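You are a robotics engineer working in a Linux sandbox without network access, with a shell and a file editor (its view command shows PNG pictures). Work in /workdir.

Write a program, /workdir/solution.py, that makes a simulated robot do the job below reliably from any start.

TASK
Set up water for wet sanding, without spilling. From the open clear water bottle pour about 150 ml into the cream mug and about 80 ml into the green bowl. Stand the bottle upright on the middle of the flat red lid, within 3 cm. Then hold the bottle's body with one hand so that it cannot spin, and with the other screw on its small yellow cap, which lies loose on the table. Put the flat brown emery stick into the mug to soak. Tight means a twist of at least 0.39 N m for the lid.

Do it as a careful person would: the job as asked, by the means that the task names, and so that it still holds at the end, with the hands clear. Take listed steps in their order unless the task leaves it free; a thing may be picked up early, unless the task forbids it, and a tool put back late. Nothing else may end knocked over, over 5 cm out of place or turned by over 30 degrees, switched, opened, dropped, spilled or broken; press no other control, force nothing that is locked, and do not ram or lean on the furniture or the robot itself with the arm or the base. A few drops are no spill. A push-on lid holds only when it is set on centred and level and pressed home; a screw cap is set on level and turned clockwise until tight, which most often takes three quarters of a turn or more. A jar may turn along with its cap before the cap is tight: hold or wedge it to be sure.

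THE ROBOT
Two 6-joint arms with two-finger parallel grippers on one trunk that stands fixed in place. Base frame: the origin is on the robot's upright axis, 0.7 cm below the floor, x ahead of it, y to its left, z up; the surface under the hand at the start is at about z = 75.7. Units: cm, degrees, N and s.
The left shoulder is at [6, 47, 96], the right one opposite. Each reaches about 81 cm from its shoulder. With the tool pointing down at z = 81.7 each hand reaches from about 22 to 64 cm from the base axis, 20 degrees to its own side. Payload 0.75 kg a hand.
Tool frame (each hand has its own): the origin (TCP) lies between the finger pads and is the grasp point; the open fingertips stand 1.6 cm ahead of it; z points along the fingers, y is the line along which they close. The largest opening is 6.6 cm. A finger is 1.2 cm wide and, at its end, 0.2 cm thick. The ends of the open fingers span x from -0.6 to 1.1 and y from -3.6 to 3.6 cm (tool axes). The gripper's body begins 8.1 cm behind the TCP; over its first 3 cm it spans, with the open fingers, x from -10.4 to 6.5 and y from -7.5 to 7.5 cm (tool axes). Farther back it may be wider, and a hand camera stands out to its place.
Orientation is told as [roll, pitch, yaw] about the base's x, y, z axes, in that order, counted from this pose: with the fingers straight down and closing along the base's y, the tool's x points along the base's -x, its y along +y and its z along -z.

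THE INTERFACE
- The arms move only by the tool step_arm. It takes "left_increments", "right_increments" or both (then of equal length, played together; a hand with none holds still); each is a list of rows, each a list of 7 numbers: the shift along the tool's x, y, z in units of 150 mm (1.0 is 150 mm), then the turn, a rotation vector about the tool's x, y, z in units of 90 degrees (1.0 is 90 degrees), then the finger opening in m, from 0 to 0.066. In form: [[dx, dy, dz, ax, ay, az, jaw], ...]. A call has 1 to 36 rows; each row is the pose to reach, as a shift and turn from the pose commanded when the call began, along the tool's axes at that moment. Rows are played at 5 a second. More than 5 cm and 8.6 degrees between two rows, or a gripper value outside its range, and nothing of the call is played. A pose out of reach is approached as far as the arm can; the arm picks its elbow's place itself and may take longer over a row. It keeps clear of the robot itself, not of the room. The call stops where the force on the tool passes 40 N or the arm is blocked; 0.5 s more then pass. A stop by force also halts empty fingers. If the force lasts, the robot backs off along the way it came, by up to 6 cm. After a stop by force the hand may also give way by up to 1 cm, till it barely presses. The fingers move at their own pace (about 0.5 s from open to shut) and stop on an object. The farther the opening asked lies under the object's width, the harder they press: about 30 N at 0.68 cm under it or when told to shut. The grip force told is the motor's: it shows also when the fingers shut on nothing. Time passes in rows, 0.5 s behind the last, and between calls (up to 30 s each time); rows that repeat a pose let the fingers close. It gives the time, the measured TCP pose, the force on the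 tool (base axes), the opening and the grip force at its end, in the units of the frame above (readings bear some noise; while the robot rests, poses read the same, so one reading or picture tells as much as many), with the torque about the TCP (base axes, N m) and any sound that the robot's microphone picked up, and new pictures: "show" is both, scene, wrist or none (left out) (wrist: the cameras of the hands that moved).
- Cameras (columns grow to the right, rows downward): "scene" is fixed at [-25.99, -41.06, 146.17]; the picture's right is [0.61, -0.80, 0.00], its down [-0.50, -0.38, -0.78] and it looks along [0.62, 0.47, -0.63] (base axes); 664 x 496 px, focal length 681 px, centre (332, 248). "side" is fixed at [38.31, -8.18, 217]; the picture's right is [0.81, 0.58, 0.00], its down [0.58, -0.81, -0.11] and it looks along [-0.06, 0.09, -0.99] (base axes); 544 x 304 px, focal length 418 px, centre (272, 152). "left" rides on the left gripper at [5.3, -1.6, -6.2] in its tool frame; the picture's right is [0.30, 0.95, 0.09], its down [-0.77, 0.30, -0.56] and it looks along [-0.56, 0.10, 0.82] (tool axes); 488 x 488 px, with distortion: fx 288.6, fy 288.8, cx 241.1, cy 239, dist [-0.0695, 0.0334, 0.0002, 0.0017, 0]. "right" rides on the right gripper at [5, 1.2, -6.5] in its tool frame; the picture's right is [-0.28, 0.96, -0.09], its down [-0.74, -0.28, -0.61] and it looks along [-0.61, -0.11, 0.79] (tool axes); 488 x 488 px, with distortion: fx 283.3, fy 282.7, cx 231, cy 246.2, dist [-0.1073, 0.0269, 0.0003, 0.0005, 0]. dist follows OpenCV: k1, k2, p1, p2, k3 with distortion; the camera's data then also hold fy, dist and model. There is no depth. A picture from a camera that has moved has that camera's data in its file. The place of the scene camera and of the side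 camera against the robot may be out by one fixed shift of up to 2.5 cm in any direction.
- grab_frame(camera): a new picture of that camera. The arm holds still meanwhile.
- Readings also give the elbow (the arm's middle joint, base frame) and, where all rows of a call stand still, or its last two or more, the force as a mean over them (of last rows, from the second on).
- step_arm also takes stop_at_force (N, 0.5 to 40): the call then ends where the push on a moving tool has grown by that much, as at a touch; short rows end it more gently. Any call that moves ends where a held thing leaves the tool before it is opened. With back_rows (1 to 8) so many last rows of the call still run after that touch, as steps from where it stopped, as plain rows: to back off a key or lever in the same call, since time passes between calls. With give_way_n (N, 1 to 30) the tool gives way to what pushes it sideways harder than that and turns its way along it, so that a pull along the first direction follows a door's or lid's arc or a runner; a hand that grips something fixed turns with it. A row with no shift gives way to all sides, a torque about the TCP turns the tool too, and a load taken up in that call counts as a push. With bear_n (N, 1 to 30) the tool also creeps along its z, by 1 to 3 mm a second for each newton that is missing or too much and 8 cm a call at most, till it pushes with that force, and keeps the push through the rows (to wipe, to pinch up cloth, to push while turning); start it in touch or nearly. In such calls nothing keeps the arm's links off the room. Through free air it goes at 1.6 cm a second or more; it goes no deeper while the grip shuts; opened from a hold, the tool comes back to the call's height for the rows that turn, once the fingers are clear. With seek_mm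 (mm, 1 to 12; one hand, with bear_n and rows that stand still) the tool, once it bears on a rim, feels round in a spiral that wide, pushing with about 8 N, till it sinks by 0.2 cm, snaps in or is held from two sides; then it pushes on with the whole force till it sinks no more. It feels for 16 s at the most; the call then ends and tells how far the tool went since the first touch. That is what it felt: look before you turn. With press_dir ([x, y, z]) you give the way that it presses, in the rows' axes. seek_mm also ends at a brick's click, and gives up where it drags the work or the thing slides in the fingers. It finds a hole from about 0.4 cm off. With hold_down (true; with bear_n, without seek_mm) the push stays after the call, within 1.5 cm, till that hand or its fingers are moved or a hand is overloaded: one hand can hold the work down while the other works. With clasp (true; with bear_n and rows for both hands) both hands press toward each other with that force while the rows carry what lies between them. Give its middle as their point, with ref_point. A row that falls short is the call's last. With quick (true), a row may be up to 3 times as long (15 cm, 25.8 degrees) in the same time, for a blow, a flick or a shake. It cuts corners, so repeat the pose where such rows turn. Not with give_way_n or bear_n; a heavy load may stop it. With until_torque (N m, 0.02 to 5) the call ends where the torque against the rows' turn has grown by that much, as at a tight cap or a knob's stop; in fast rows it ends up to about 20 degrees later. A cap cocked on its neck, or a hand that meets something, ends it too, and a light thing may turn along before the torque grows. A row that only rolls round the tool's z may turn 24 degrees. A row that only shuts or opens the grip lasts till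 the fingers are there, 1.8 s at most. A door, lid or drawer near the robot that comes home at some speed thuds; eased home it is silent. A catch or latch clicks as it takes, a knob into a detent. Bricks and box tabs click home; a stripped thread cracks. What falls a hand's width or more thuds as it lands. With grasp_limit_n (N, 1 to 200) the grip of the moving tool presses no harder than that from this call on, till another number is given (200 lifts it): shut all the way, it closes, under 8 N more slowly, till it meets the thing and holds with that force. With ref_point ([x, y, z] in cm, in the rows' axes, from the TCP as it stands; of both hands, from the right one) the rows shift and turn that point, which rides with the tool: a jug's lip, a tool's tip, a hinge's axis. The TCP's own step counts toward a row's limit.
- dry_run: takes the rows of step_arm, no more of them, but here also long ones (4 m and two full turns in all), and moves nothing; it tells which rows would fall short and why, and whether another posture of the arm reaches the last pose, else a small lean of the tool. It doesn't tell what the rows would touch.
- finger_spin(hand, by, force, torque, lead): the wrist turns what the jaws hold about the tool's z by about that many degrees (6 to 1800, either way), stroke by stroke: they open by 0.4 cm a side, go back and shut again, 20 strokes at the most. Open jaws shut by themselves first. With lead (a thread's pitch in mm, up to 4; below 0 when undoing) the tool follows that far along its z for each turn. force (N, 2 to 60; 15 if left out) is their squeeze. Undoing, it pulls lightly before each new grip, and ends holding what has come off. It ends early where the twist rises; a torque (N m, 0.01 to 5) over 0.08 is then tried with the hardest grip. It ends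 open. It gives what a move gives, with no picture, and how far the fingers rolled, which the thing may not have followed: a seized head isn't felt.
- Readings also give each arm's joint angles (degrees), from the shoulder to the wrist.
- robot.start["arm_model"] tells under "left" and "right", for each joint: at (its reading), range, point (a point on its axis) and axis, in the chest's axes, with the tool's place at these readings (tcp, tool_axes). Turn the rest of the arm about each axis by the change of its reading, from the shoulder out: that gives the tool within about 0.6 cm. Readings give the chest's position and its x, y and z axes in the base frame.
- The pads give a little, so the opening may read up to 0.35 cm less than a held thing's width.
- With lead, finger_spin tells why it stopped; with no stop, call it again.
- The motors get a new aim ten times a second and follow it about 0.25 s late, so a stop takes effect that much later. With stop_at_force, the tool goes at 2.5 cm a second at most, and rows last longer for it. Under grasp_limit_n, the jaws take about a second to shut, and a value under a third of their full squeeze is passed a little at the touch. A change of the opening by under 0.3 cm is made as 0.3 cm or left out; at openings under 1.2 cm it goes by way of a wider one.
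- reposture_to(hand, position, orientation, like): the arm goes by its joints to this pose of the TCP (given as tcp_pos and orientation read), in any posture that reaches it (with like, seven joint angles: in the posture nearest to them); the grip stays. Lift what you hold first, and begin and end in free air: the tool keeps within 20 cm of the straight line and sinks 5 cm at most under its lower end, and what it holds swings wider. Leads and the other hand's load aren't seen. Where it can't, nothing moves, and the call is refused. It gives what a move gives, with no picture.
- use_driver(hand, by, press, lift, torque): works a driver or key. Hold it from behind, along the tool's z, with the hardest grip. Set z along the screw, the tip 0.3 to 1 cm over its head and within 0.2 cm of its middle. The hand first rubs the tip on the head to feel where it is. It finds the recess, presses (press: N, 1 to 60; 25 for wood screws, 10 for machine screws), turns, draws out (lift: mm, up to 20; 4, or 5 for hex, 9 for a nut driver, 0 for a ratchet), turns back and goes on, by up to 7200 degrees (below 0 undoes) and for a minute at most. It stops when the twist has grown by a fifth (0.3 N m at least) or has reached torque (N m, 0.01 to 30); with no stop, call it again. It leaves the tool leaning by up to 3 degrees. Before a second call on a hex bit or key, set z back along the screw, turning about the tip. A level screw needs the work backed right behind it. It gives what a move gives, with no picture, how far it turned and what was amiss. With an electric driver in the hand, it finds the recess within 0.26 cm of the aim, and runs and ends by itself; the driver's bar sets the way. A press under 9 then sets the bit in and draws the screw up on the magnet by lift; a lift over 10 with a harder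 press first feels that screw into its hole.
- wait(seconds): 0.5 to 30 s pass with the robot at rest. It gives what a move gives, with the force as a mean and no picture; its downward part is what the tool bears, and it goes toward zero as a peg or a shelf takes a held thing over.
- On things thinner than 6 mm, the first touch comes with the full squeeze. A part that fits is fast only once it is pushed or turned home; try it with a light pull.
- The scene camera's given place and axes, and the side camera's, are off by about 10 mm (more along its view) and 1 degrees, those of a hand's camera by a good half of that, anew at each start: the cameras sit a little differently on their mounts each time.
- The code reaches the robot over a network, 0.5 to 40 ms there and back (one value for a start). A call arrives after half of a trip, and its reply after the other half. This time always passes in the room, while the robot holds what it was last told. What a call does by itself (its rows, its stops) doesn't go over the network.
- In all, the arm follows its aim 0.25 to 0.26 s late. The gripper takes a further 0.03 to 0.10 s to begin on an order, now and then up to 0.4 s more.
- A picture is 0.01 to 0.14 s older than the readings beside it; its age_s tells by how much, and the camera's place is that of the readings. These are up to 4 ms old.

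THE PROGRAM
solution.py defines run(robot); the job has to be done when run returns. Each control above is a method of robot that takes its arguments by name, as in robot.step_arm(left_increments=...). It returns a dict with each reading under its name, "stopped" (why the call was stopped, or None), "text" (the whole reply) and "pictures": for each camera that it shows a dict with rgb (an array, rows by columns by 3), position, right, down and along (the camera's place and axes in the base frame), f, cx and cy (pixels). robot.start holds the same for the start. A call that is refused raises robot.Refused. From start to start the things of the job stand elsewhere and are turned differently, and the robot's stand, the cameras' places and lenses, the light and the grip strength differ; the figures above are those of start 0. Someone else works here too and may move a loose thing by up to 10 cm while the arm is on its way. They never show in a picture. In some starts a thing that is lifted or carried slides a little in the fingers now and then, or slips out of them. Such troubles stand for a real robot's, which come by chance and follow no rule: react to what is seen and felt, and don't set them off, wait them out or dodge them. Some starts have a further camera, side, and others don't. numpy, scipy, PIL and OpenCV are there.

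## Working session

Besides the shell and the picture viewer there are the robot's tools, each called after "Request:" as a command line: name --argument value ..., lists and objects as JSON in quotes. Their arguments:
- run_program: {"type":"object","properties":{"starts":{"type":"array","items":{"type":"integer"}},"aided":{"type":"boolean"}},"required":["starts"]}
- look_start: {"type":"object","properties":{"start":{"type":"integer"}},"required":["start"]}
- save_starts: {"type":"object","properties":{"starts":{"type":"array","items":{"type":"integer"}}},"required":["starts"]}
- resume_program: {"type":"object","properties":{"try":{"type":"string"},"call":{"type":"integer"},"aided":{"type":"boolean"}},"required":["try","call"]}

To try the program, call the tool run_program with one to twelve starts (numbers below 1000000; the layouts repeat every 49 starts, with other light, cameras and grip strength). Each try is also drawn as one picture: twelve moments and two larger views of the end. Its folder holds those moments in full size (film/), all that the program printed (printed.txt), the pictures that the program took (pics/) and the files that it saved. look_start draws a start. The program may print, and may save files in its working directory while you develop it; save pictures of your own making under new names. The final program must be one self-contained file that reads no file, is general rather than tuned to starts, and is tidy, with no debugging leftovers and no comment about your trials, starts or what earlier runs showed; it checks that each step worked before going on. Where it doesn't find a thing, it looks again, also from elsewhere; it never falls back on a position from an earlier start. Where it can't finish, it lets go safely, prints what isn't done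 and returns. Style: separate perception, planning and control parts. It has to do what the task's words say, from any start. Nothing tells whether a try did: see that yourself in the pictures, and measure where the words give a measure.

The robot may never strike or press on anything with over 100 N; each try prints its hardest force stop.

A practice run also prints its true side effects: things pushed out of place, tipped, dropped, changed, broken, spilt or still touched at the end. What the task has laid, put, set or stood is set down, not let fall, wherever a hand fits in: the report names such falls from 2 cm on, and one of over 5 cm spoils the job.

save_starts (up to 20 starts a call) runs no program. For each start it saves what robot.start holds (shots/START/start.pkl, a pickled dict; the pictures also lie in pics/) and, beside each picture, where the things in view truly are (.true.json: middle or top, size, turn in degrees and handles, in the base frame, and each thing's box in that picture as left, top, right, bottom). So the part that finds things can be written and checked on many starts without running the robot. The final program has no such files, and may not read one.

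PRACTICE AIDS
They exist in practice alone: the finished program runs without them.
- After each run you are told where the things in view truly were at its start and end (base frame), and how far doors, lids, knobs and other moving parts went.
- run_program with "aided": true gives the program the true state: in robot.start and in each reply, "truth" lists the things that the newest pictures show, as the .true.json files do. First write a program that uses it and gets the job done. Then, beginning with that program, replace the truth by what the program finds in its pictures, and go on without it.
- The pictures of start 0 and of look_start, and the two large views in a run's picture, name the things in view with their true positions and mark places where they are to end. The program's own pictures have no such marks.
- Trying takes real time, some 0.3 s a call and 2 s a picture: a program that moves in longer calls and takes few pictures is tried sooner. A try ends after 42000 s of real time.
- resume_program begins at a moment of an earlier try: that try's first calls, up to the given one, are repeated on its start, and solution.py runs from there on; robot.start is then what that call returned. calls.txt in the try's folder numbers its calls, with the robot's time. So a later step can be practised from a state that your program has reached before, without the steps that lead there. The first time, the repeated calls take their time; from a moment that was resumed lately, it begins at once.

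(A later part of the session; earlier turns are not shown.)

```bash
cd /workdir; wc -l src/* dev/*.py dev/*.sh; cat src/00_head* src/05* src/10*
```

```text
    12 src/00_head.py
    14 src/05_facts.py
   169 src/10_geometry.py
   347 src/20_pictures.py
   254 src/30_world.py
   200 src/50_room.py
   179 src/60_moves.py
   147 src/70_arm.py
   188 src/80_job.py
   118 src/90_steps.py
   114 dev/common.py
    16 dev/e1.py
    19 dev/e2.py
    13 dev/e3.py
    21 dev/e4.py
    29 dev/e5.py
    27 dev/e6.py
    25 dev/e7.py
    12 dev/ed.py
    13 dev/edge.py
    22 dev/f1.py
    16 dev/f2.py
    32 dev/f3.py
    18 dev/f4.py
    10 dev/f5.py
    44 dev/fing.py
    13 dev/fing2.py
    11 dev/fing3.py
    34 dev/h1.py
    31 dev/h2.py
    83 dev/harness.py
   125 dev/mock.py
    94 dev/objs.py
    25 dev/p1.py
    15 dev/p2.py
    23 dev/p3.py
    12 dev/p4.py
    28 dev/p5.py
    22 dev/p6.py
    13 dev/p7.py
    46 dev/q1.py
     7 dev/sh.py
  1628 dev/sol.py
     4 dev/t1.py
    14 dev/t2.py
    15 dev/t3.py
    14 dev/t4.py
    13 dev/t5.py
    10 dev/t6.py
     6 dev/t7.py
    32 dev/t8.py
   114 dev/xlib.py
    70 dev/ylib.py
     4 dev/mk.sh
     1 dev/mq.sh
  4566 total
import copy
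import itertools
from collections import namedtuple
from functools import partial

import cv2
import numpy as np
from numpy.linalg import inv, norm
from scipy import ndimage
from scipy.sparse.csgraph import dijkstra
from scipy.spatial.transform import Rotation

# ---------------------------------------------------------------- the job and its things (cm, degrees, ml, N)

PORTIONS = {"mug": 150.0, "bowl": 80.0}
CAP_TORQUE = 0.55

NOMINAL_TABLE = 75.5
BENCH_EDGE, BENCH_TOP = 19.8, 83.6
BOTTLE_HEIGHT, LIP_RADIUS, LID_HEIGHT = 21.3, 1.1, 2.3
CAP_SEAT = 20.7

# Half length, half width and corner radius of the room that a thing takes up, and its height.
BLOCKS = {"bottle": (0, 0, 3.3, 22.0), "mug": (0, 0, 4.0, 9.6), "bowl": (0, 0, 6.2, 4.5),
          "lid": (5.6, 1.9, 3.0, 2.6), "cap": (0, 0, 1.5, 1.4), "stick": (7.9, 0.8, 0.1, 1.0)}

# ---------------------------------------------------------------- geometry

EX, EY, EZ = np.eye(3)
TOOL_DOWN = np.diag([-1.0, 1.0, -1.0])
MIRROR = {"left": -1, "right": 1}
OTHER = {"left": "right", "right": "left"}


class Failed(Exception):
    """A step of the job could not be done."""


def unit(v):
    v = np.asarray(v, float)
    return v / np.maximum(norm(v, axis=-1, keepdims=True), 1e-12)


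def turn(axis, degrees):
    """Rotation matrices about one axis, for one angle or an array of them."""
    x, y, z = unit(axis)
    k = np.array([[0, -z, y], [z, 0, -x], [-y, x, 0]])
    a = np.radians(degrees)[..., None, None]
    return np.eye(3) + np.sin(a) * k + (1 - np.cos(a)) * (k @ k)


def turn_by(vector):
    return Rotation.from_rotvec(vector, degrees=True).as_matrix()


def turn_of(matrix):
    return Rotation.from_matrix(matrix).as_rotvec(degrees=True)


def angle_between(a, b):
    return np.degrees(np.arctan2(norm(np.cross(a, b)), np.dot(a, b)))


def turn_onto(a, b):
    """The shortest rotation that takes direction a to direction b."""
    return turn(np.cross(a, b), angle_between(a, b))


def heading(v):
    return np.degrees(np.arctan2(v[1], v[0]))


def pose(position=(0, 0, 0), axes=np.eye(3)):
    position, axes = np.asarray(position, float), np.asarray(axes, float)
    out = np.zeros(np.broadcast_shapes(position.shape[:-1], axes.shape[:-2]) + (4, 4))
    out[..., :3, :3], out[..., :3, 3], out[..., 3, 3] = axes, position, 1
    return out


def small_pose(x):
    """The pose given by a shift and a rotation vector."""
    return pose(x[..., :3], turn_by(x[..., 3:6]))


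def small_vector(frame):
    return np.concatenate([frame[..., :3, 3], turn_of(frame[..., :3, :3])], axis=-1)


def shifted(frame, by):
    return pose(frame[..., :3, 3] + by, frame[..., :3, :3])


def carry(frame, points):
    """Points given in a frame (or in each of many), told in the frame's parent."""
    points = np.asarray(points, float)
    if points.ndim == 1:
        return frame[..., :3, :3] @ points + frame[..., :3, 3]
    return points @ np.swapaxes(frame[..., :3, :3], -1, -2) + frame[..., None, :3, 3]


def tool_axes(azimuth, pitch, roll=0.0):
    """Fingers toward an azimuth, pitched down; with no roll the hand camera is underneath."""
    return turn(EZ, azimuth) @ turn(EY, 90.0 + pitch) @ turn(EZ, roll)


def spun(axis, degrees):
    return pose(axes=turn(axis, degrees))


def combinations(*choices):
    """One flat array for each list of choices, which together run through all their combinations."""
    return [grid.ravel() for grid in np.meshgrid(*choices, indexing="ij")]


def straight(a, b, step=2.0, step_degrees=5.0):
    """Poses on the straight way from a (left out) to b."""
    shift, spin = b[:3, 3] - a[:3, 3], turn_of(b[:3, :3] @ a[:3, :3].T)
    count = int(max(1, np.ceil(norm(shift) / step), np.ceil(norm(spin) / step_degrees)))
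    t = np.arange(1, count + 1) / count
    return pose(a[:3, 3] + t[:, None] * shift, turn(spin, t * norm(spin)) @ a[:3, :3])


def through(frames, step=2.0, step_degrees=5.0):
    return np.concatenate([straight(a, b, step, step_degrees) for a, b in zip(frames, frames[1:])])


def circle(radius, height, count=48):
    a = np.linspace(0, 2 * np.pi, count, endpoint=False)
    return np.c_[radius * np.cos(a), radius * np.sin(a), np.full(count, height)]


def rounded_box(half_length, half_width, radius, height):
    ring = circle(radius, height) @ turn(EZ, 1.0)
    return ring + np.sign(ring) * [half_length - radius, half_width - radius, 0]


def footprint_gap(points, stand, half_length, half_width, radius):
    """Level distance from points to a rounded rectangle."""
    over = np.abs((points[..., :2] - stand[:2, 3]) @ stand[:2, :2]) - [half_length, half_width]
    return np.hypot(np.maximum(over[..., 0], 0), np.maximum(over[..., 1], 0)) - radius


def ramp(value, low, high):
    return np.clip((value - low) / (high - low), 0, 1)


class Kinematics:
    """One arm: waist, shoulder, elbow and a roll-pitch-roll wrist."""

    def __init__(self, side, start):
        model = start["arm_model"][side]
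        points = np.array(model["point"])
        self.mirror = MIRROR[side]
        self.shoulder = points[1] + np.round(start["chest position"], 1)
        upper = points[3] - points[1]
        self.upper, self.fore = norm(upper), norm(points[5] - points[3])
        self.hand = norm(model["tcp"] - points[5])
        outward = turn(EZ, self.mirror * model["at"][0]) @ EX
        self.crook = np.degrees(np.arctan2(upper @ outward, upper[2])) - model["at"][1]
        self.low, self.high = np.delete(model["range"], 2, axis=0).T

    def links(self, q):
        """Elbow, wrist and tool pose for joint angles q."""
        q, m = np.moveaxis(np.asarray(q, float), -1, 0), self.mirror
        waist = turn(EZ, m * q[0])
        elbow = self.shoulder + (waist @ turn(EY, q[1] + self.crook))[..., 2] * self.upper
        forearm = waist @ turn(EY, q[1] + q[2])
        wrist = elbow + forearm[..., 2] * self.fore
        axes = forearm @ turn(EZ, m * q[3]) @ turn(EY, q[4]) @ turn(EZ, m * q[5])
        return elbow, wrist, pose(wrist + axes[..., 2] * self.hand, axes)

    def forward(self, q):
        return self.links(q)[2]

    def inverse(self, tool, bend):
        """Joint angles with the wrist bent to the side `bend` (+1 or -1); NaN where out of reach."""
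        axes = tool[..., :3, :3]
        x, y, z = np.moveaxis(tool[..., :3, 3] - axes[..., 2] * self.hand - self.shoulder, -1, 0)
        far = np.sqrt(x * x + y * y + z * z)
        waist, lean = np.degrees(np.arctan2(y, x)), np.degrees(np.arccos(z / far))
        with np.errstate(invalid="ignore"):
            upper = lean - np.degrees(np.arccos((self.upper**2 + far**2 - self.fore**2) / (2 * self.upper * far)))
            fore = lean + np.degrees(np.arccos((self.fore**2 + far**2 - self.upper**2) / (2 * self.fore * far)))
        w = np.swapaxes(turn(EZ, waist) @ turn(EY, fore), -1, -2) @ axes
        first = np.degrees(np.arctan2(bend * w[..., 1, 2], bend * w[..., 0, 2]))
        pitch = bend * np.degrees(np.arccos(np.clip(w[..., 2, 2], -1, 1)))
        last = np.degrees(np.arctan2(bend * w[..., 2, 1], -bend * w[..., 2, 0]))
        m, shoulder = self.mirror, upper - self.crook
        return np.stack([m * waist, shoulder, fore - shoulder, m * first, pitch, m * last], axis=-1)

    def margin(self, q):
        """Degrees left to the nearest joint limit; very negative where out of reach."""
        return np.nan_to_num(np.minimum(q - self.low, self.high - q), nan=-99.0).min(axis=-1)
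```

```bash
cd /workdir; cat src/20* src/30*
```

```text
# ---------------------------------------------------------------- perception: single pictures

FINGER_EDGES = np.array([[[1.535, 1.731, -2.0], [0.787, 0.216, 1.6]],
                         [[0.45, 0.0, 1.646], [-0.45, 0.0, 1.646]],
                         [[-0.228, 0.0, 1.6], [-1.501, 0.345, -2.0]]])
FINGER_CORNERS = np.array([[0.8, 0.22, 1.65], [0.8, 0, 1.65], [-0.6, 0, 1.65],
                           [-2.6, 0.6, -5], [-2.6, 3, -4], [1.6, 1.9, -2.4]])

# Each tint is 1 on its thing and 0 around it; r, g and b are logarithms, counted from the cloth's colour.
TINTS = {
    "red": lambda r, g, b: ramp(r - g, 0, 0.8) * ramp(g - b, 0.5, 0.3),
    "green": lambda r, g, b: ramp(g - np.maximum(r, b - 0.05), 0, 0.3),
    "yellow": lambda r, g, b: ramp(g - b, 0, 0.8) * ramp(r - g, -0.25, -0.1),
    "pale yellow": lambda r, g, b: ramp(g - b, 0, 0.4) * ramp(r - g, -0.25, -0.1),
    "cream": lambda r, g, b: ramp(g - b, 0, 0.15),
    "shaded cream": lambda r, g, b: ramp(g - b, 0, 0.12) * (0.6 + 1.2 * ramp(g, 0.3, -0.9)),
    "tan": lambda r, g, b: ramp(r - b, 0.1, 0.45) * ramp(g - b, 0.05, 0.25),
    "brown": lambda r, g, b: ramp(b, 0, -0.8),
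    "print": lambda r, g, b: ramp(g - np.minimum(r, b), 0.05, 0.3),
    "black": lambda r, g, b: ramp(g, 0, -1.6),
}


class Picture:
    """A picture with its lens and the best known pose of its camera."""

    def __init__(self, source, data, readings, cloth=None):
        self.source, self.rgb = source, np.ascontiguousarray(data["rgb"], np.uint8)
        self.size = np.array(self.rgb.shape[1::-1])
        self.focal = np.array([data["f"], data.get("fy", data["f"])])
        self.centre = np.array([data["cx"], data["cy"]])
        self.distortion = np.array(data.get("dist", np.zeros(5)), float)
        axes = np.array([data["right"], data["down"], data["along"]]).T
        self.frame = pose(data["position"], Rotation.from_matrix(axes).as_matrix())
        self.hidden = np.zeros(self.rgb.shape[:2], np.uint8)
        self.joints = read_joints(readings, source) if source in MIRROR else np.zeros(6)
        self.jaw = readings.get(source + "_opening")
        self.cloth = self.bright_colour()
        if cloth is not None:
            self.cloth = cloth * self.cloth.mean() / cloth.mean()
        self.tints = {}

    def bright_colour(self):
        pixels = self.rgb[::2, ::2].reshape(-1, 3)
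        dimmest = pixels.min(axis=1)
        bright = pixels[dimmest >= np.percentile(dimmest, 75)]
        unclipped = bright[bright.max(axis=1) < 250]
        return np.median(unclipped if len(unclipped) > 800 else bright, axis=0) + 1

    def logarithms(self):
        smooth = cv2.GaussianBlur(self.rgb.astype(np.float32), (0, 0), 0.7)
        return np.moveaxis(np.log(smooth / np.float32(self.cloth) + 0.08), 2, 0)

    def tint(self, colour):
        if colour not in self.tints:
            self.tints[colour] = TINTS[colour](*self.logarithms())
        return self.tints[colour]

    def project(self, points):
        """Pixels of points; those far outside the view are kept just off the picture."""
        local = (points - self.frame[:3, 3]) @ self.frame[:3, :3]
        depth = np.maximum(local[..., 2], norm(local[..., :2], axis=-1) / 1.9 + 1e-6)
        x, y = local[..., 0] / depth, local[..., 1] / depth
        k1, k2, p1, p2, k3 = self.distortion
        r = x * x + y * y
        gain = 1 + r * (k1 + r * (k2 + r * k3))
        bent = [x * gain + 2 * p1 * x * y + p2 * (r + 2 * x * x), y * gain + 2 * p2 * x * y + p1 * (r + 2 * y * y)]
        return np.stack(bent, axis=-1) * self.focal + self.centre

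    def on_plane(self, pixels, height):
        """Where the rays of the pixels meet a level plane; very far off if they do not."""
        lens = np.array([[self.focal[0], 0, self.centre[0]], [0, self.focal[1], self.centre[1]], [0, 0, 1]])
        flat = cv2.undistortPoints(np.asarray(pixels, float).reshape(-1, 1, 2), lens, self.distortion)[:, 0]
        rays = np.c_[flat, np.ones(len(flat))] @ self.frame[:3, :3].T
        length = (height - self.frame[2, 3]) / (rays[:, 2:] + 1e-9)
        return self.frame[:3, 3] + rays * np.where(length > 0, length, 1e4)

    def scale(self, point):
        """Pixels per centimetre at a point."""
        return self.focal[0] / norm(point - self.frame[:3, 3])

    def pixels_for(self, length, frame):
        return int(np.clip(length * self.scale(frame[:3, 3]), 4, 36))

    def shows(self, pixels):
        inside = ((pixels >= 3) & (pixels < self.size - 3)).all(axis=-1)
        column, row = np.moveaxis(np.clip(pixels, 0, self.size - 1).astype(int), -1, 0)
        return inside & (self.hidden[row, column] == 0)

    def hide(self, points, border=4):
        corners = cv2.convexHull(self.project(points).astype(np.int32))
        cv2.fillConvexPoly(self.hidden, corners, 1)
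        cv2.polylines(self.hidden, [corners], True, 1, 2 * border)


def read_joints(readings, side):
    return np.delete(np.array(readings[side + "_joint angles"], float), 2)


def read_tool(readings, side):
    axes = Rotation.from_euler("xyz", readings[side + "_orientation"], degrees=True).as_matrix()
    return pose(readings[side + "_tcp_pos"], axes @ TOOL_DOWN)


def sample(image, pixels):
    column, row = np.moveaxis(pixels.astype(np.float32), -1, 0)
    return cv2.remap(image, column, row, cv2.INTER_LINEAR, borderMode=cv2.BORDER_REPLICATE).astype(float)


def slopes(image, pixels, normals, reach, blur):
    """How fast an image changes on short lines through the pixels, scaled to the height of a step."""
    steps = np.arange(-reach - 2, reach + 2.1, 0.5)
    values = sample(image, pixels[:, None] + steps[:, None] * normals[:, None])
    return steps[4:-4], ndimage.gaussian_filter1d(values, 2 * blur, axis=1, order=1)[:, 4:-4] * 5 * blur


def peaks(steps, values):
    k = np.clip(values.argmax(axis=1), 1, len(steps) - 2)
    before, top, after = (values[np.arange(len(k)), k + i] for i in (-1, 0, 1))
    part = (before - after) / (2 * np.minimum(before - 2 * top + after, -1e-9))
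    return steps[k] + np.clip(part, -1, 1) * (steps[1] - steps[0]), top


def silhouette(picture, frame, body, count):
    """Points on the outline of a convex body, and the outward directions there in the picture."""
    pixels = picture.project(carry(frame, body))
    first = cv2.convexHull(pixels.astype(np.float32), returnPoints=False)[:, 0]
    second = np.roll(first, -1)
    sides = pixels[second] - pixels[first]
    lengths = norm(sides, axis=1) + 1e-9
    ends = np.cumsum(lengths)
    along = (np.arange(count) + 0.5) / count * ends[-1]
    k = np.searchsorted(ends, along)
    part = ((ends[k] - along) / lengths[k])[:, None]
    return body[first[k]] * part + body[second[k]] * (1 - part), sides[k, ::-1] * [1, -1] / lengths[k, None]


class Shape:
    """The convex part of a thing that is traced in pictures, with its origin `lift` over the thing's foot.

    Of a hollow thing only the near side is traced, and its `mouth` if it has one.
    """

    def __init__(self, colour, layers, long=False, hollow=False, mouth=None, seed=None, handle=None):
        points = np.vstack(layers)
        self.lift = (points[:, 2].min() + points[:, 2].max()) / 2
        self.points, self.mouth, self.handle = (
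            None if part is None else np.array(part) - self.lift * EZ for part in (points, mouth, handle))
        self.colour, self.seed, self.long, self.hollow = colour, seed or colour, long, hollow
        self.spread = np.array([5, 5, 1, 2, 2, 20 if long else 0.01])

    def outline(self, picture, frame):
        points, normals = silhouette(picture, frame, self.points, 48)
        if self.hollow:
            toward = unit(carry(inv(frame), picture.frame[:3, 3]) - points)
            near = (unit(points * [1, 1, 0]) * toward).sum(axis=1) > -0.25
            points, normals = points[near], normals[near]
        if self.mouth is None:
            return points, normals
        return map(np.vstack, zip((points, normals), silhouette(picture, frame, self.mouth, 40)))


class Fingers:
    """The edges of the fingers, in the tool's frame, as their own hand's camera sees them."""

    colour, long, spread = "black", False, np.array([0.5, 0.5, 0.5, 0.7, 0.7, 0.7])

    def __init__(self, jaw):
        points = np.vstack([np.linspace(a, b, n + 2)[1:-1] for (a, b), n in zip(FINGER_EDGES, (20, 8, 20))])
        ways = np.repeat(FINGER_EDGES[:, 1] - FINGER_EDGES[:, 0], (20, 8, 20), axis=0)
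        points = points + EY * jaw / 2
        self.points, self.ways = np.vstack([points, points * [1, -1, 1]]), np.vstack([ways, ways * [-1, 1, -1]])

    def outline(self, picture, frame):
        here, there = picture.project(carry(frame, np.stack([self.points, self.points + self.ways * 1e-3])))
        return self.points, unit(there - here)[:, ::-1] * [-1, 1]


SHAPES = {
    "lid": Shape("red", [rounded_box(8.45, 2.3, 0.3, 0.1), rounded_box(8.5, 4.8, 3.1, 1.0),
                         rounded_box(8.47, 4.87, 3.0, 2.5)], long=True),
    "bowl": Shape("green", [circle(3.65, 0.3), circle(6.18, 3.7), circle(6.18, 4.15)]),
    "mug": Shape("shaded cream", [circle(3.8, 0.2), circle(3.9, 9.4)], hollow=True, mouth=circle(3.55, 9.4),
                 seed="cream", handle=[[4.8, 0, 8.0], [6.0, 0, 7.9], [7.0, 0, 6.7], [7.1, 0, 5.4], [6.4, 0, 3.9]]),
    "cap": Shape("yellow", [circle(1.5, 0.05), circle(1.5, 1.15), circle(1.38, 1.3)]),
    "bottle": Shape("pale yellow", [circle(1.6, 19.65), circle(1.6, 20.05)], hollow=True),
    "stick": Shape("brown", [rounded_box(8.0, 0.88, 0.02, z) for z in (0.0, 0.9)], long=True, seed="tan",
                   handle=[[x, 0, 0.9] for x in range(2, 8)]),
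}
CAPPED_BOTTLE = Shape("yellow", [circle(1.6, 19.65), circle(1.5, CAP_SEAT + 1.15), circle(1.38, CAP_SEAT + 1.3)])


class Sighting:
    """A shape fitted to the edges of one picture, starting from a guess of its pose."""

    def __init__(self, picture, shape, guess, reach):
        self.picture, self.shape, self.frame = picture, shape, guess
        self.fit = self.cover = 0.0
        self.slide(reach)
        anchor = self.frame
        for step in [step for step in (20, 12, 8, 5) if step < 0.8 * reach] + [4, 3, 2, 2]:
            if not self.refine(step, anchor):
                self.fit = self.cover = 0.0
                break
        self.in_camera = inv(picture.frame) @ self.frame

    @property
    def place(self):
        """The pose in the base frame, by what is now known of the camera."""
        return self.picture.frame @ self.in_camera

    @property
    def good(self):
        return self.fit > 0.45 and self.cover > 0.3

    def distance(self, point):
        """How far off a point lies; the line of sight, which one picture tells poorly, counts less."""
        middle = self.in_camera[:3, 3]
        offset = carry(inv(self.picture.frame), point) - middle
        return norm(offset - 0.6 * (offset @ unit(middle)) * unit(middle))

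    def edges(self, reach):
        points, normals = self.shape.outline(self.picture, self.frame)
        pixels = self.picture.project(carry(self.frame, points))
        steps, rises = slopes(self.picture.tint(self.shape.colour), pixels, normals, reach, 1.2)
        return points, normals, pixels, steps, -rises

    def slide(self, reach):
        """Shift the guess across the view to where its outline meets the most edges."""
        _, normals, pixels, steps, drops = self.edges(reach)
        drops = ndimage.maximum_filter1d(np.clip(drops, 0, 0.6), 1 + int(reach) // 3, axis=1)
        grid = np.arange(-int(reach), int(reach) + 1)
        shifts = np.stack(np.meshgrid(grid, grid), axis=-1).reshape(-1, 2)
        shifts = shifts[norm(shifts, axis=1) <= reach]
        k = np.clip(np.round((shifts @ normals.T - steps[0]) * 2).astype(int), 0, len(steps) - 1)
        votes = (drops[np.arange(len(drops)), k] * self.picture.shows(pixels + shifts[:, None])).sum(axis=1)
        best = shifts[np.argmax(votes * (1 - 0.15 * norm(shifts, axis=1) / reach))]
        camera = self.picture.frame
        depth = (self.frame[:3, 3] - camera[:3, 3]) @ camera[:3, 2]
        self.frame = shifted(self.frame, camera[:3, :2] @ (best / self.picture.focal) * depth)

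    def refine(self, reach, anchor):
        points, normals, pixels, steps, drops = self.edges(reach)
        offsets, strength = peaks(steps, drops * (1 - 0.3 * (steps / reach) ** 2))
        found = pixels + offsets[:, None] * normals
        steps, changes = slopes(self.picture.rgb, found, normals, 2, 0.6)
        found = found + peaks(steps, norm(changes, axis=2))[0][:, None] * normals
        shown = self.picture.shows(found)
        valid = shown & (strength > 0.15)
        if valid.sum() < 8:
            return False
        for _ in range(2):
            nudged = self.frame @ small_pose(np.vstack([np.zeros(6), np.eye(6) * 1e-3]))
            gaps = ((self.picture.project(carry(nudged, points)) - found) * normals).sum(axis=-1)
            weights = np.sqrt(valid / (1 + (gaps[0] / (0.25 * reach)) ** 2))
            self.equations = np.c_[(gaps[1:] - gaps[0]).T * 1e3, gaps[0]] * weights[:, None]
            prior = np.c_[np.eye(6), small_vector(inv(anchor) @ self.frame)] * (reach / self.shape.spread)[:, None]
            both = np.vstack([self.equations, prior])
            change = -np.linalg.lstsq(both[:, :6], both[:, 6], rcond=None)[0]
            self.frame = self.frame @ small_pose(change)
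            self.equations[:, 6] += self.equations[:, :6] @ change
        matched = (valid & (np.abs(gaps[0]) < 0.8 + 0.015 * self.picture.scale(self.frame[:3, 3]))).sum()
        self.fit, self.cover = matched / shown.sum(), matched / len(points)
        return True

    def constraint(self, floor):
        """Six linear equations in the shape's offset from this fit, which trust it no further than `floor`."""
        rows = np.linalg.qr(self.equations, mode="r")[:6]
        blur = rows[:, :6] * floor
        return np.linalg.solve(np.linalg.cholesky(np.eye(6) + blur @ blur.T), rows)


def blobs(picture, shape, height, level):
    """Middle, long direction and relative size of each patch of the shape's colour, laid out at its height."""
    mask = ((picture.tint(shape.seed) > level) & (picture.hidden == 0)).astype(np.uint8)
    mask = cv2.morphologyEx(mask, cv2.MORPH_CLOSE, np.ones((3, 3), np.uint8))
    for contour in cv2.findContours(mask, cv2.RETR_LIST, cv2.CHAIN_APPROX_SIMPLE)[0]:
        hull = cv2.convexHull(contour)
        moments = cv2.moments(hull)
        if moments["m00"] < 20 or cv2.contourArea(contour, True) > 0:
            continue
        middle = picture.on_plane([moments["m10"] / moments["m00"], moments["m01"] / moments["m00"]], height)[0]
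        if middle[0] > 12 and np.hypot(middle[0], max(abs(middle[1]) - 45, 0)) < 90:
            rim = picture.on_plane(hull[:, 0], height)[:, :2]
            _, (length, width), yaw = cv2.minAreaRect(rim.astype(np.float32))
            frame = pose(middle, turn(EZ, (yaw if length > width else yaw + 90) if shape.long else 0.0))
            whole = cv2.convexHull(picture.project(carry(frame, shape.points)).astype(np.float32))
< truncated lines 288-325 >
...ange(-1.2, 1.3, 0.3), 0, np.arange(-4, 3, 0.12), 0, np.arange(-12, 13, 1.5), 0))
    nudges = np.column_stack(combinations(*[[-1, 0, 1]] * 5, 0)) * [0.2, 0.1, 0.1, 1, 1, 0]
    for size in (1, 1, 0.6, 0.6, 0.3, 0.3, 0.15, 0):
        changes = changes[votes(changes).argmax()] + size * nudges
    return frames(changes[0]), votes(changes[:1])[0]


def seen_in_hand(picture, name, expected):
    """The frame at the foot of a held thing as its hand's camera shows it, or None."""
    if name == "bottle":
        frame, clearness = bottle_in_hand(picture, expected)
        return frame if clearness > 0.2 else None
    shape = SHAPES[name]
    sighting = Sighting(picture, shape, expected @ pose(shape.lift * EZ), 24)
    picture.hide(carry(sighting.frame, shape.points), 3)
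    return sighting.frame @ pose(-shape.lift * EZ) if sighting.good else None


def shows_cap(picture, bottle):
    """Whether the top of the bottle's neck is yellow all over."""
    pixels = picture.project(carry(bottle, circle(0.7, CAP_SEAT + 1.3)))
    return sample(picture.tint("yellow"), pixels[None]).mean() > 0.6

# ---------------------------------------------------------------- perception: the world from many pictures

GRID = np.dstack(np.mgrid[10:100, -105:105]).astype(float)


class Mark:
    """One resting place of a thing: x, y, height of its foot over the table, and yaw."""

    def __init__(self, name, where):
        self.name, self.where, self.sightings = name, np.array(where, float), []
        self.expected = self.where.copy()


class World:
    """Where the things are, found together with the errors of the cameras and of the arms' readings."""

    SOURCES = ("left", "right", "scene", "side")
    # Likely errors of a source: joint offsets, pose of the arm's base, pose of the camera on its mount.
    ARM_ERRORS = [0.8, 0.8, 0.8, 2.5, 2.5, 2.5, 0.4, 0.4, 0.3, 0.35, 0.35, 0.01, 0.6, 0.6, 0.8, 0.7, 0.7, 0.7]
    FIXED_ERRORS = [1e-3] * 12 + [2.0, 2.0, 2.5, 1.2, 1.2, 1.2]
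    POSTURE_ERRORS = [0.08, 0.08, 0.08, 0.25, 0.25, 0.25]
    SHAPE_ERRORS = np.array([0.04, 0.04, 0.04, 0.7, 0.7, 0.5])

    def __init__(self, kinematics):
        self.kinematics = kinematics
        self.mounts, self.cloths = {}, {}
        self.errors = np.zeros((len(self.SOURCES), 18))
        self.table = np.array([[NOMINAL_TABLE]])
        self.marks, self.places, self.fingers = [], {}, []
        self.slack, self.newest = {}, {}
        self.shapes, self.handles = dict(SHAPES), {}
        self.free_spots = self.clutter = None

    @property
    def table_height(self):
        return self.table[0, 0]

    def tool(self, side, joints):
        """The tool's true pose at these joint readings."""
        offsets, base, slack = self.arm_errors(side)
        return base @ self.kinematics[side].forward(joints + offsets) @ slack

    def arm_errors(self, side):
        errors, shoulder = self.errors[self.SOURCES.index(side)], self.kinematics[side].shoulder
        slack = self.slack.get(self.newest.get(side), np.zeros(6))
        return errors[:6], pose(shoulder) @ small_pose(errors[6:12]) @ pose(-shoulder), small_pose(slack)

    def mount(self, source):
        return self.mounts[source] @ small_pose(self.errors[self.SOURCES.index(source), 12:])

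    def holders(self, pictures, slack):
        """The pose of what carries the camera, for each of the pictures."""
        frames = np.tile(np.eye(4), (len(pictures), 1, 1))
        for side, arm in self.kinematics.items():
            own = [i for i, picture in enumerate(pictures) if picture.source == side]
            if own:
                offsets, base, _ = self.arm_errors(side)
                frames[own] = base @ arm.forward([pictures[i].joints + offsets for i in own]) @ small_pose(slack[own])
        return frames

    def develop(self, source, data, readings):
        """Turn a camera's reply into a picture that knows its pose and what its fingers hide."""
        picture = Picture(source, data, readings, self.cloths.get(source))
        holder = read_tool(readings, source) if source in MIRROR else np.eye(4)
        self.mounts.setdefault(source, inv(holder) @ picture.frame)
        self.newest[source] = picture
        holder = self.holders([picture], np.zeros((1, 6)))[0]
        picture.frame = holder @ self.mount(source)
        if source in MIRROR:
            if not self.cloths:
                sighting = Sighting(picture, Fingers(picture.jaw), holder, 36)
                if sighting.fit > 0.6:
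                    self.fingers.append(sighting)
                    holder = sighting.frame
            for sign in (1, -1):
                picture.hide(carry(holder, (FINGER_CORNERS + EY * picture.jaw / 2) * [1, sign, 1]))
        return picture

    def foot(self, name):
        x, y, height, _ = self.places[name].where
        return np.array([x, y, self.table_height + height])

    def frame(self, name):
        return pose(self.foot(name) + self.shapes[name].lift * EZ, turn(EZ, self.places[name].where[3]))

    def stand(self, name):
        """The frame at a thing's foot, with x toward its handle."""
        return pose(self.foot(name), turn(EZ, self.handles.get(name, self.places[name].where[3])))

    def put(self, name, x, y, height=0.0, yaw=0.0):
        """Begin a new resting place, which pictures have yet to pin down."""
        self.places[name] = Mark(name, [x, y, height, yaw if SHAPES[name].long else 0.0])
        self.marks.append(self.places[name])

    def track(self, name, pictures, tolerance):
        """Sightings of a thing at the place where it is believed to be."""
        shape, guess, found = self.shapes[name], self.frame(name), []
        for picture in pictures:
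            if picture.shows(picture.project(carry(guess, shape.points))).mean() > 0.35:
                found.append(Sighting(picture, shape, guess, picture.pixels_for(tolerance, guess)))
        return [s for s in found if s.good and s.distance(guess[:3, 3]) < tolerance]

    def discover(self, name, pictures, tolerance, within):
        """The best set of sightings, one to a picture, that agree on a place."""
        last = self.foot(name) if name in self.places else np.zeros(3)
        found = [s for picture in pictures for s in search(picture, name, self.table_height, last, within)]
        found = sorted((s for s in found if not self.explained(s)), key=lambda s: s.cover)
        groups = [list({s.picture: s for s in found if s.distance(seed.place[:3, 3]) < tolerance}.values())
                  for seed in found]
        return max(groups, key=support, default=[])

    def explained(self, sighting):
        """Whether another thing was sighted better at the same spot of the same picture."""
        ray = sighting.in_camera[:3, 3]
        return any(other.picture is sighting.picture and other.shape is not sighting.shape
                   and other.cover > sighting.cover - 0.1 and angle_between(ray, other.in_camera[:3, 3]) < 1
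                   for mark in self.places.values() for other in mark.sightings)

    def observe(self, name, pictures, tolerance=1.2, needed=1.0, within=np.inf):
        """Add what the pictures show of a thing, which may have been moved, and return those sightings."""
        found = self.track(name, pictures, tolerance) if name in self.places else []
        if support(found) < needed:
            elsewhere = self.discover(name, pictures, tolerance, within)
            if support(elsewhere) >= needed:
                found, best = elsewhere, max(elsewhere, key=lambda s: s.cover).place
                self.put(name, *best[:2, 3], yaw=heading(best[:3, 0]))
        if found:
            mark = self.places[name]
            mark.sightings = [s for s in mark.sightings if s.picture not in pictures] + found
        return found

    def find_handle(self, name, pictures):
        """Note the direction of the mug's handle, or of the stick's bare wooden end."""
        shape, frame = SHAPES[name], self.frame(name)
        turns = np.arange(0, 360, 180 if shape.long else 10)
        votes = np.zeros(len(turns))
        for sighting in self.places[name].sightings:
            picture = sighting.picture
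            if picture in pictures:
                pixels = picture.project(carry(frame @ pose(axes=turn(EZ, turns)), shape.handle))
                tint = picture.tint(shape.seed).copy()
                if shape.hollow:
                    body = cv2.convexHull(picture.project(carry(frame, shape.points)).astype(np.int32))
                    cv2.fillConvexPoly(tint, body, 0.3)
                votes += ((np.minimum(sample(tint, pixels), 0.8) - 0.3) * picture.shows(pixels)).sum(axis=1)
        self.handles[name] = self.places[name].where[3] + turns[votes.argmax()]

    def adjust(self, rounds=3):
        """Robust least squares over all sightings so far."""
        marks = [mark for mark in self.marks if mark.sightings]
        sightings = [s for mark in marks for s in mark.sightings] + self.fingers
        if not marks:
            return
        pictures = list(dict.fromkeys(s.picture for s in sightings))
        view = np.array([pictures.index(s.picture) for s in sightings])
        source = np.array([self.SOURCES.index(s.picture.source) for s in sightings])
        owner = np.array([i for i, mark in enumerate(marks) for _ in mark.sightings] + [0] * len(self.fingers))
        things = len(sightings) - len(self.fingers)
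        lifts = np.outer([s.shape.lift for s in sightings[:things]], EZ)
        where, expected = np.array([m.where for m in marks]), np.array([m.expected for m in marks])
        slack = np.array([self.slack.get(picture, np.zeros(6)) for picture in pictures])
        yaws = np.array([heading(s.place[:3, 0]) for s in sightings[:things]])
        flips = 180 * np.round((yaws - where[owner[:things], 3]) / 180)
        seen = inv([s.in_camera for s in sightings])
        rules = np.array([s.constraint(self.SHAPE_ERRORS) for s in sightings])

        def misfits():
            frames = self.holders(pictures, slack)[view]
            mounts = np.array([self.mount(name) if name in self.mounts else np.eye(4) for name in self.SOURCES])
            cameras, at = frames @ mounts[source], where[owner[:things]]
            frames[:things] = pose(at[:, :3] + lifts + self.table_height * EZ, turn(EZ, at[:, 3] + flips))
            return np.einsum("nij,nj->ni", rules[..., :6], small_vector(seen @ inv(cameras) @ frames)) + rules[..., 6]

        raised = expected[:, 2:3] > 0
        solve_blocks(misfits, rounds, [
            (self.errors, source, 0, [self.ARM_ERRORS] * 2 + [self.FIXED_ERRORS] * 2),
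            (slack, view, 0, self.POSTURE_ERRORS),
            (where, owner, expected, [5, 5, 0.03, 30] + raised * [0, 0, 0.1, 0]),
            (self.table, 0 * view, NOMINAL_TABLE, 2.0)])
        for mark, values in zip(marks, where):
            mark.where = values
        self.slack = dict(zip(pictures, slack))
        self.place_cameras(pictures)

    def place_cameras(self, pictures):
        slack = np.array([self.slack.get(picture, np.zeros(6)) for picture in pictures])
        for picture, holder in zip(pictures, self.holders(pictures, slack)):
            picture.frame = holder @ self.mount(picture.source)

    def build(self, pictures):
        """Find all things afresh: the large ones first, which correct the cameras for the small ones."""
        self.marks, self.places = [], {}
        for names, tolerance in ((("lid", "bowl"), 8.0), (("mug", "cap"), 3.0), (SHAPES, 1.5), (SHAPES, 0.8)):
            for name in names:
                self.observe(name, pictures, tolerance)
            self.adjust(6)
            self.place_cameras(pictures)

    def map_table(self, pictures):
        """Find the bare cloth among the things of the job, and the distances to the clutter around them."""
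        cells, layers = np.dstack([GRID, np.full(GRID.shape[:2], self.table_height)]), []
        for picture in pictures:
            pixels = picture.project(cells)
            r, g, b = (sample(layer, pixels) for layer in picture.logarithms())
            layers.append(np.ma.masked_array([r - g, g - b, g], [~picture.shows(pixels)] * 3))
        red, yellow, bright = np.ma.median(np.ma.stack(layers), axis=0)
        odd = (abs(red) > 0.12) | (abs(yellow) > 0.055) | (bright < -0.6)
        near = np.min([footprint_gap(cells, self.stand(name), *BLOCKS[name][:3]) for name in self.places], axis=0)
        known = (near < 4.5) | (GRID[..., 0] < BENCH_EDGE + 6)
        small = odd.filled(False) & ~known
        large = ndimage.binary_opening(ndimage.binary_fill_holes(small), np.ones((5, 5)))
        self.clutter = [(ndimage.distance_transform_edt(~mask), height) for mask, height in ((small, 1.5), (large, 6.0))]
        among = np.zeros(GRID.shape[:2], np.uint8)
        corners = np.array([(self.foot(name)[:2] - GRID[0, 0])[::-1] for name in self.places], np.int32)
        cv2.fillConvexPoly(among, cv2.convexHull(corners), 1)
        among = ndimage.distance_transform_edt(1 - among) < 3
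        self.free_spots = cells[among & (self.clutter[0][0] > 4)]

    def learn_cloth(self, pictures):
        """Keep the cloth's colour in each camera, for pictures that show little of it."""
        for source in self.mounts:
            own = [picture for picture in pictures if picture.source == source]
            self.cloths[source] = np.median([unit(picture.cloth) for picture in own], axis=0)


def support(sightings):
    return sum(sighting.cover for sighting in sightings)


def solve_blocks(misfits, rounds, groups):
    """Gauss-Newton steps with outlier weights, changing the unknowns in place.

    A group is: unknowns (blocks by entries), the block that each misfit hangs on, expected values, likely errors.
    """
    for left in range(rounds, 0, -1):
        base, columns = misfits(), []
        for values, block, _, _ in groups:
            slope = np.zeros(base.shape + values.shape)
            for k in range(values.shape[1]):
                values[:, k] += 1e-4
                slope[np.arange(len(base)), :, block, k] = (misfits() - base) * 1e4
                values[:, k] -= 1e-4
            columns.append(slope.reshape(base.shape + (-1,)))
        weights = 1 / np.sqrt(1 + (base**2).sum(axis=1, keepdims=True) / (9 * 4.0 ** max(left - 3, 0)))
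        slope = (np.concatenate(columns, axis=2) * weights[..., None]).reshape(base.size, -1)
        stiffness = np.concatenate([np.broadcast_to(likely, v.shape).ravel() ** -2.0 for v, _, _, likely in groups])
        strain = np.concatenate([(values - expected).ravel() for values, _, expected, _ in groups])
        step = np.linalg.solve(slope.T @ slope + np.diag(stiffness),
                               slope.T @ (base * weights).ravel() + stiffness * strain)
        for values, _, _, _ in groups:
            values -= step[:values.size].reshape(values.shape)
            step = step[values.size:]
```

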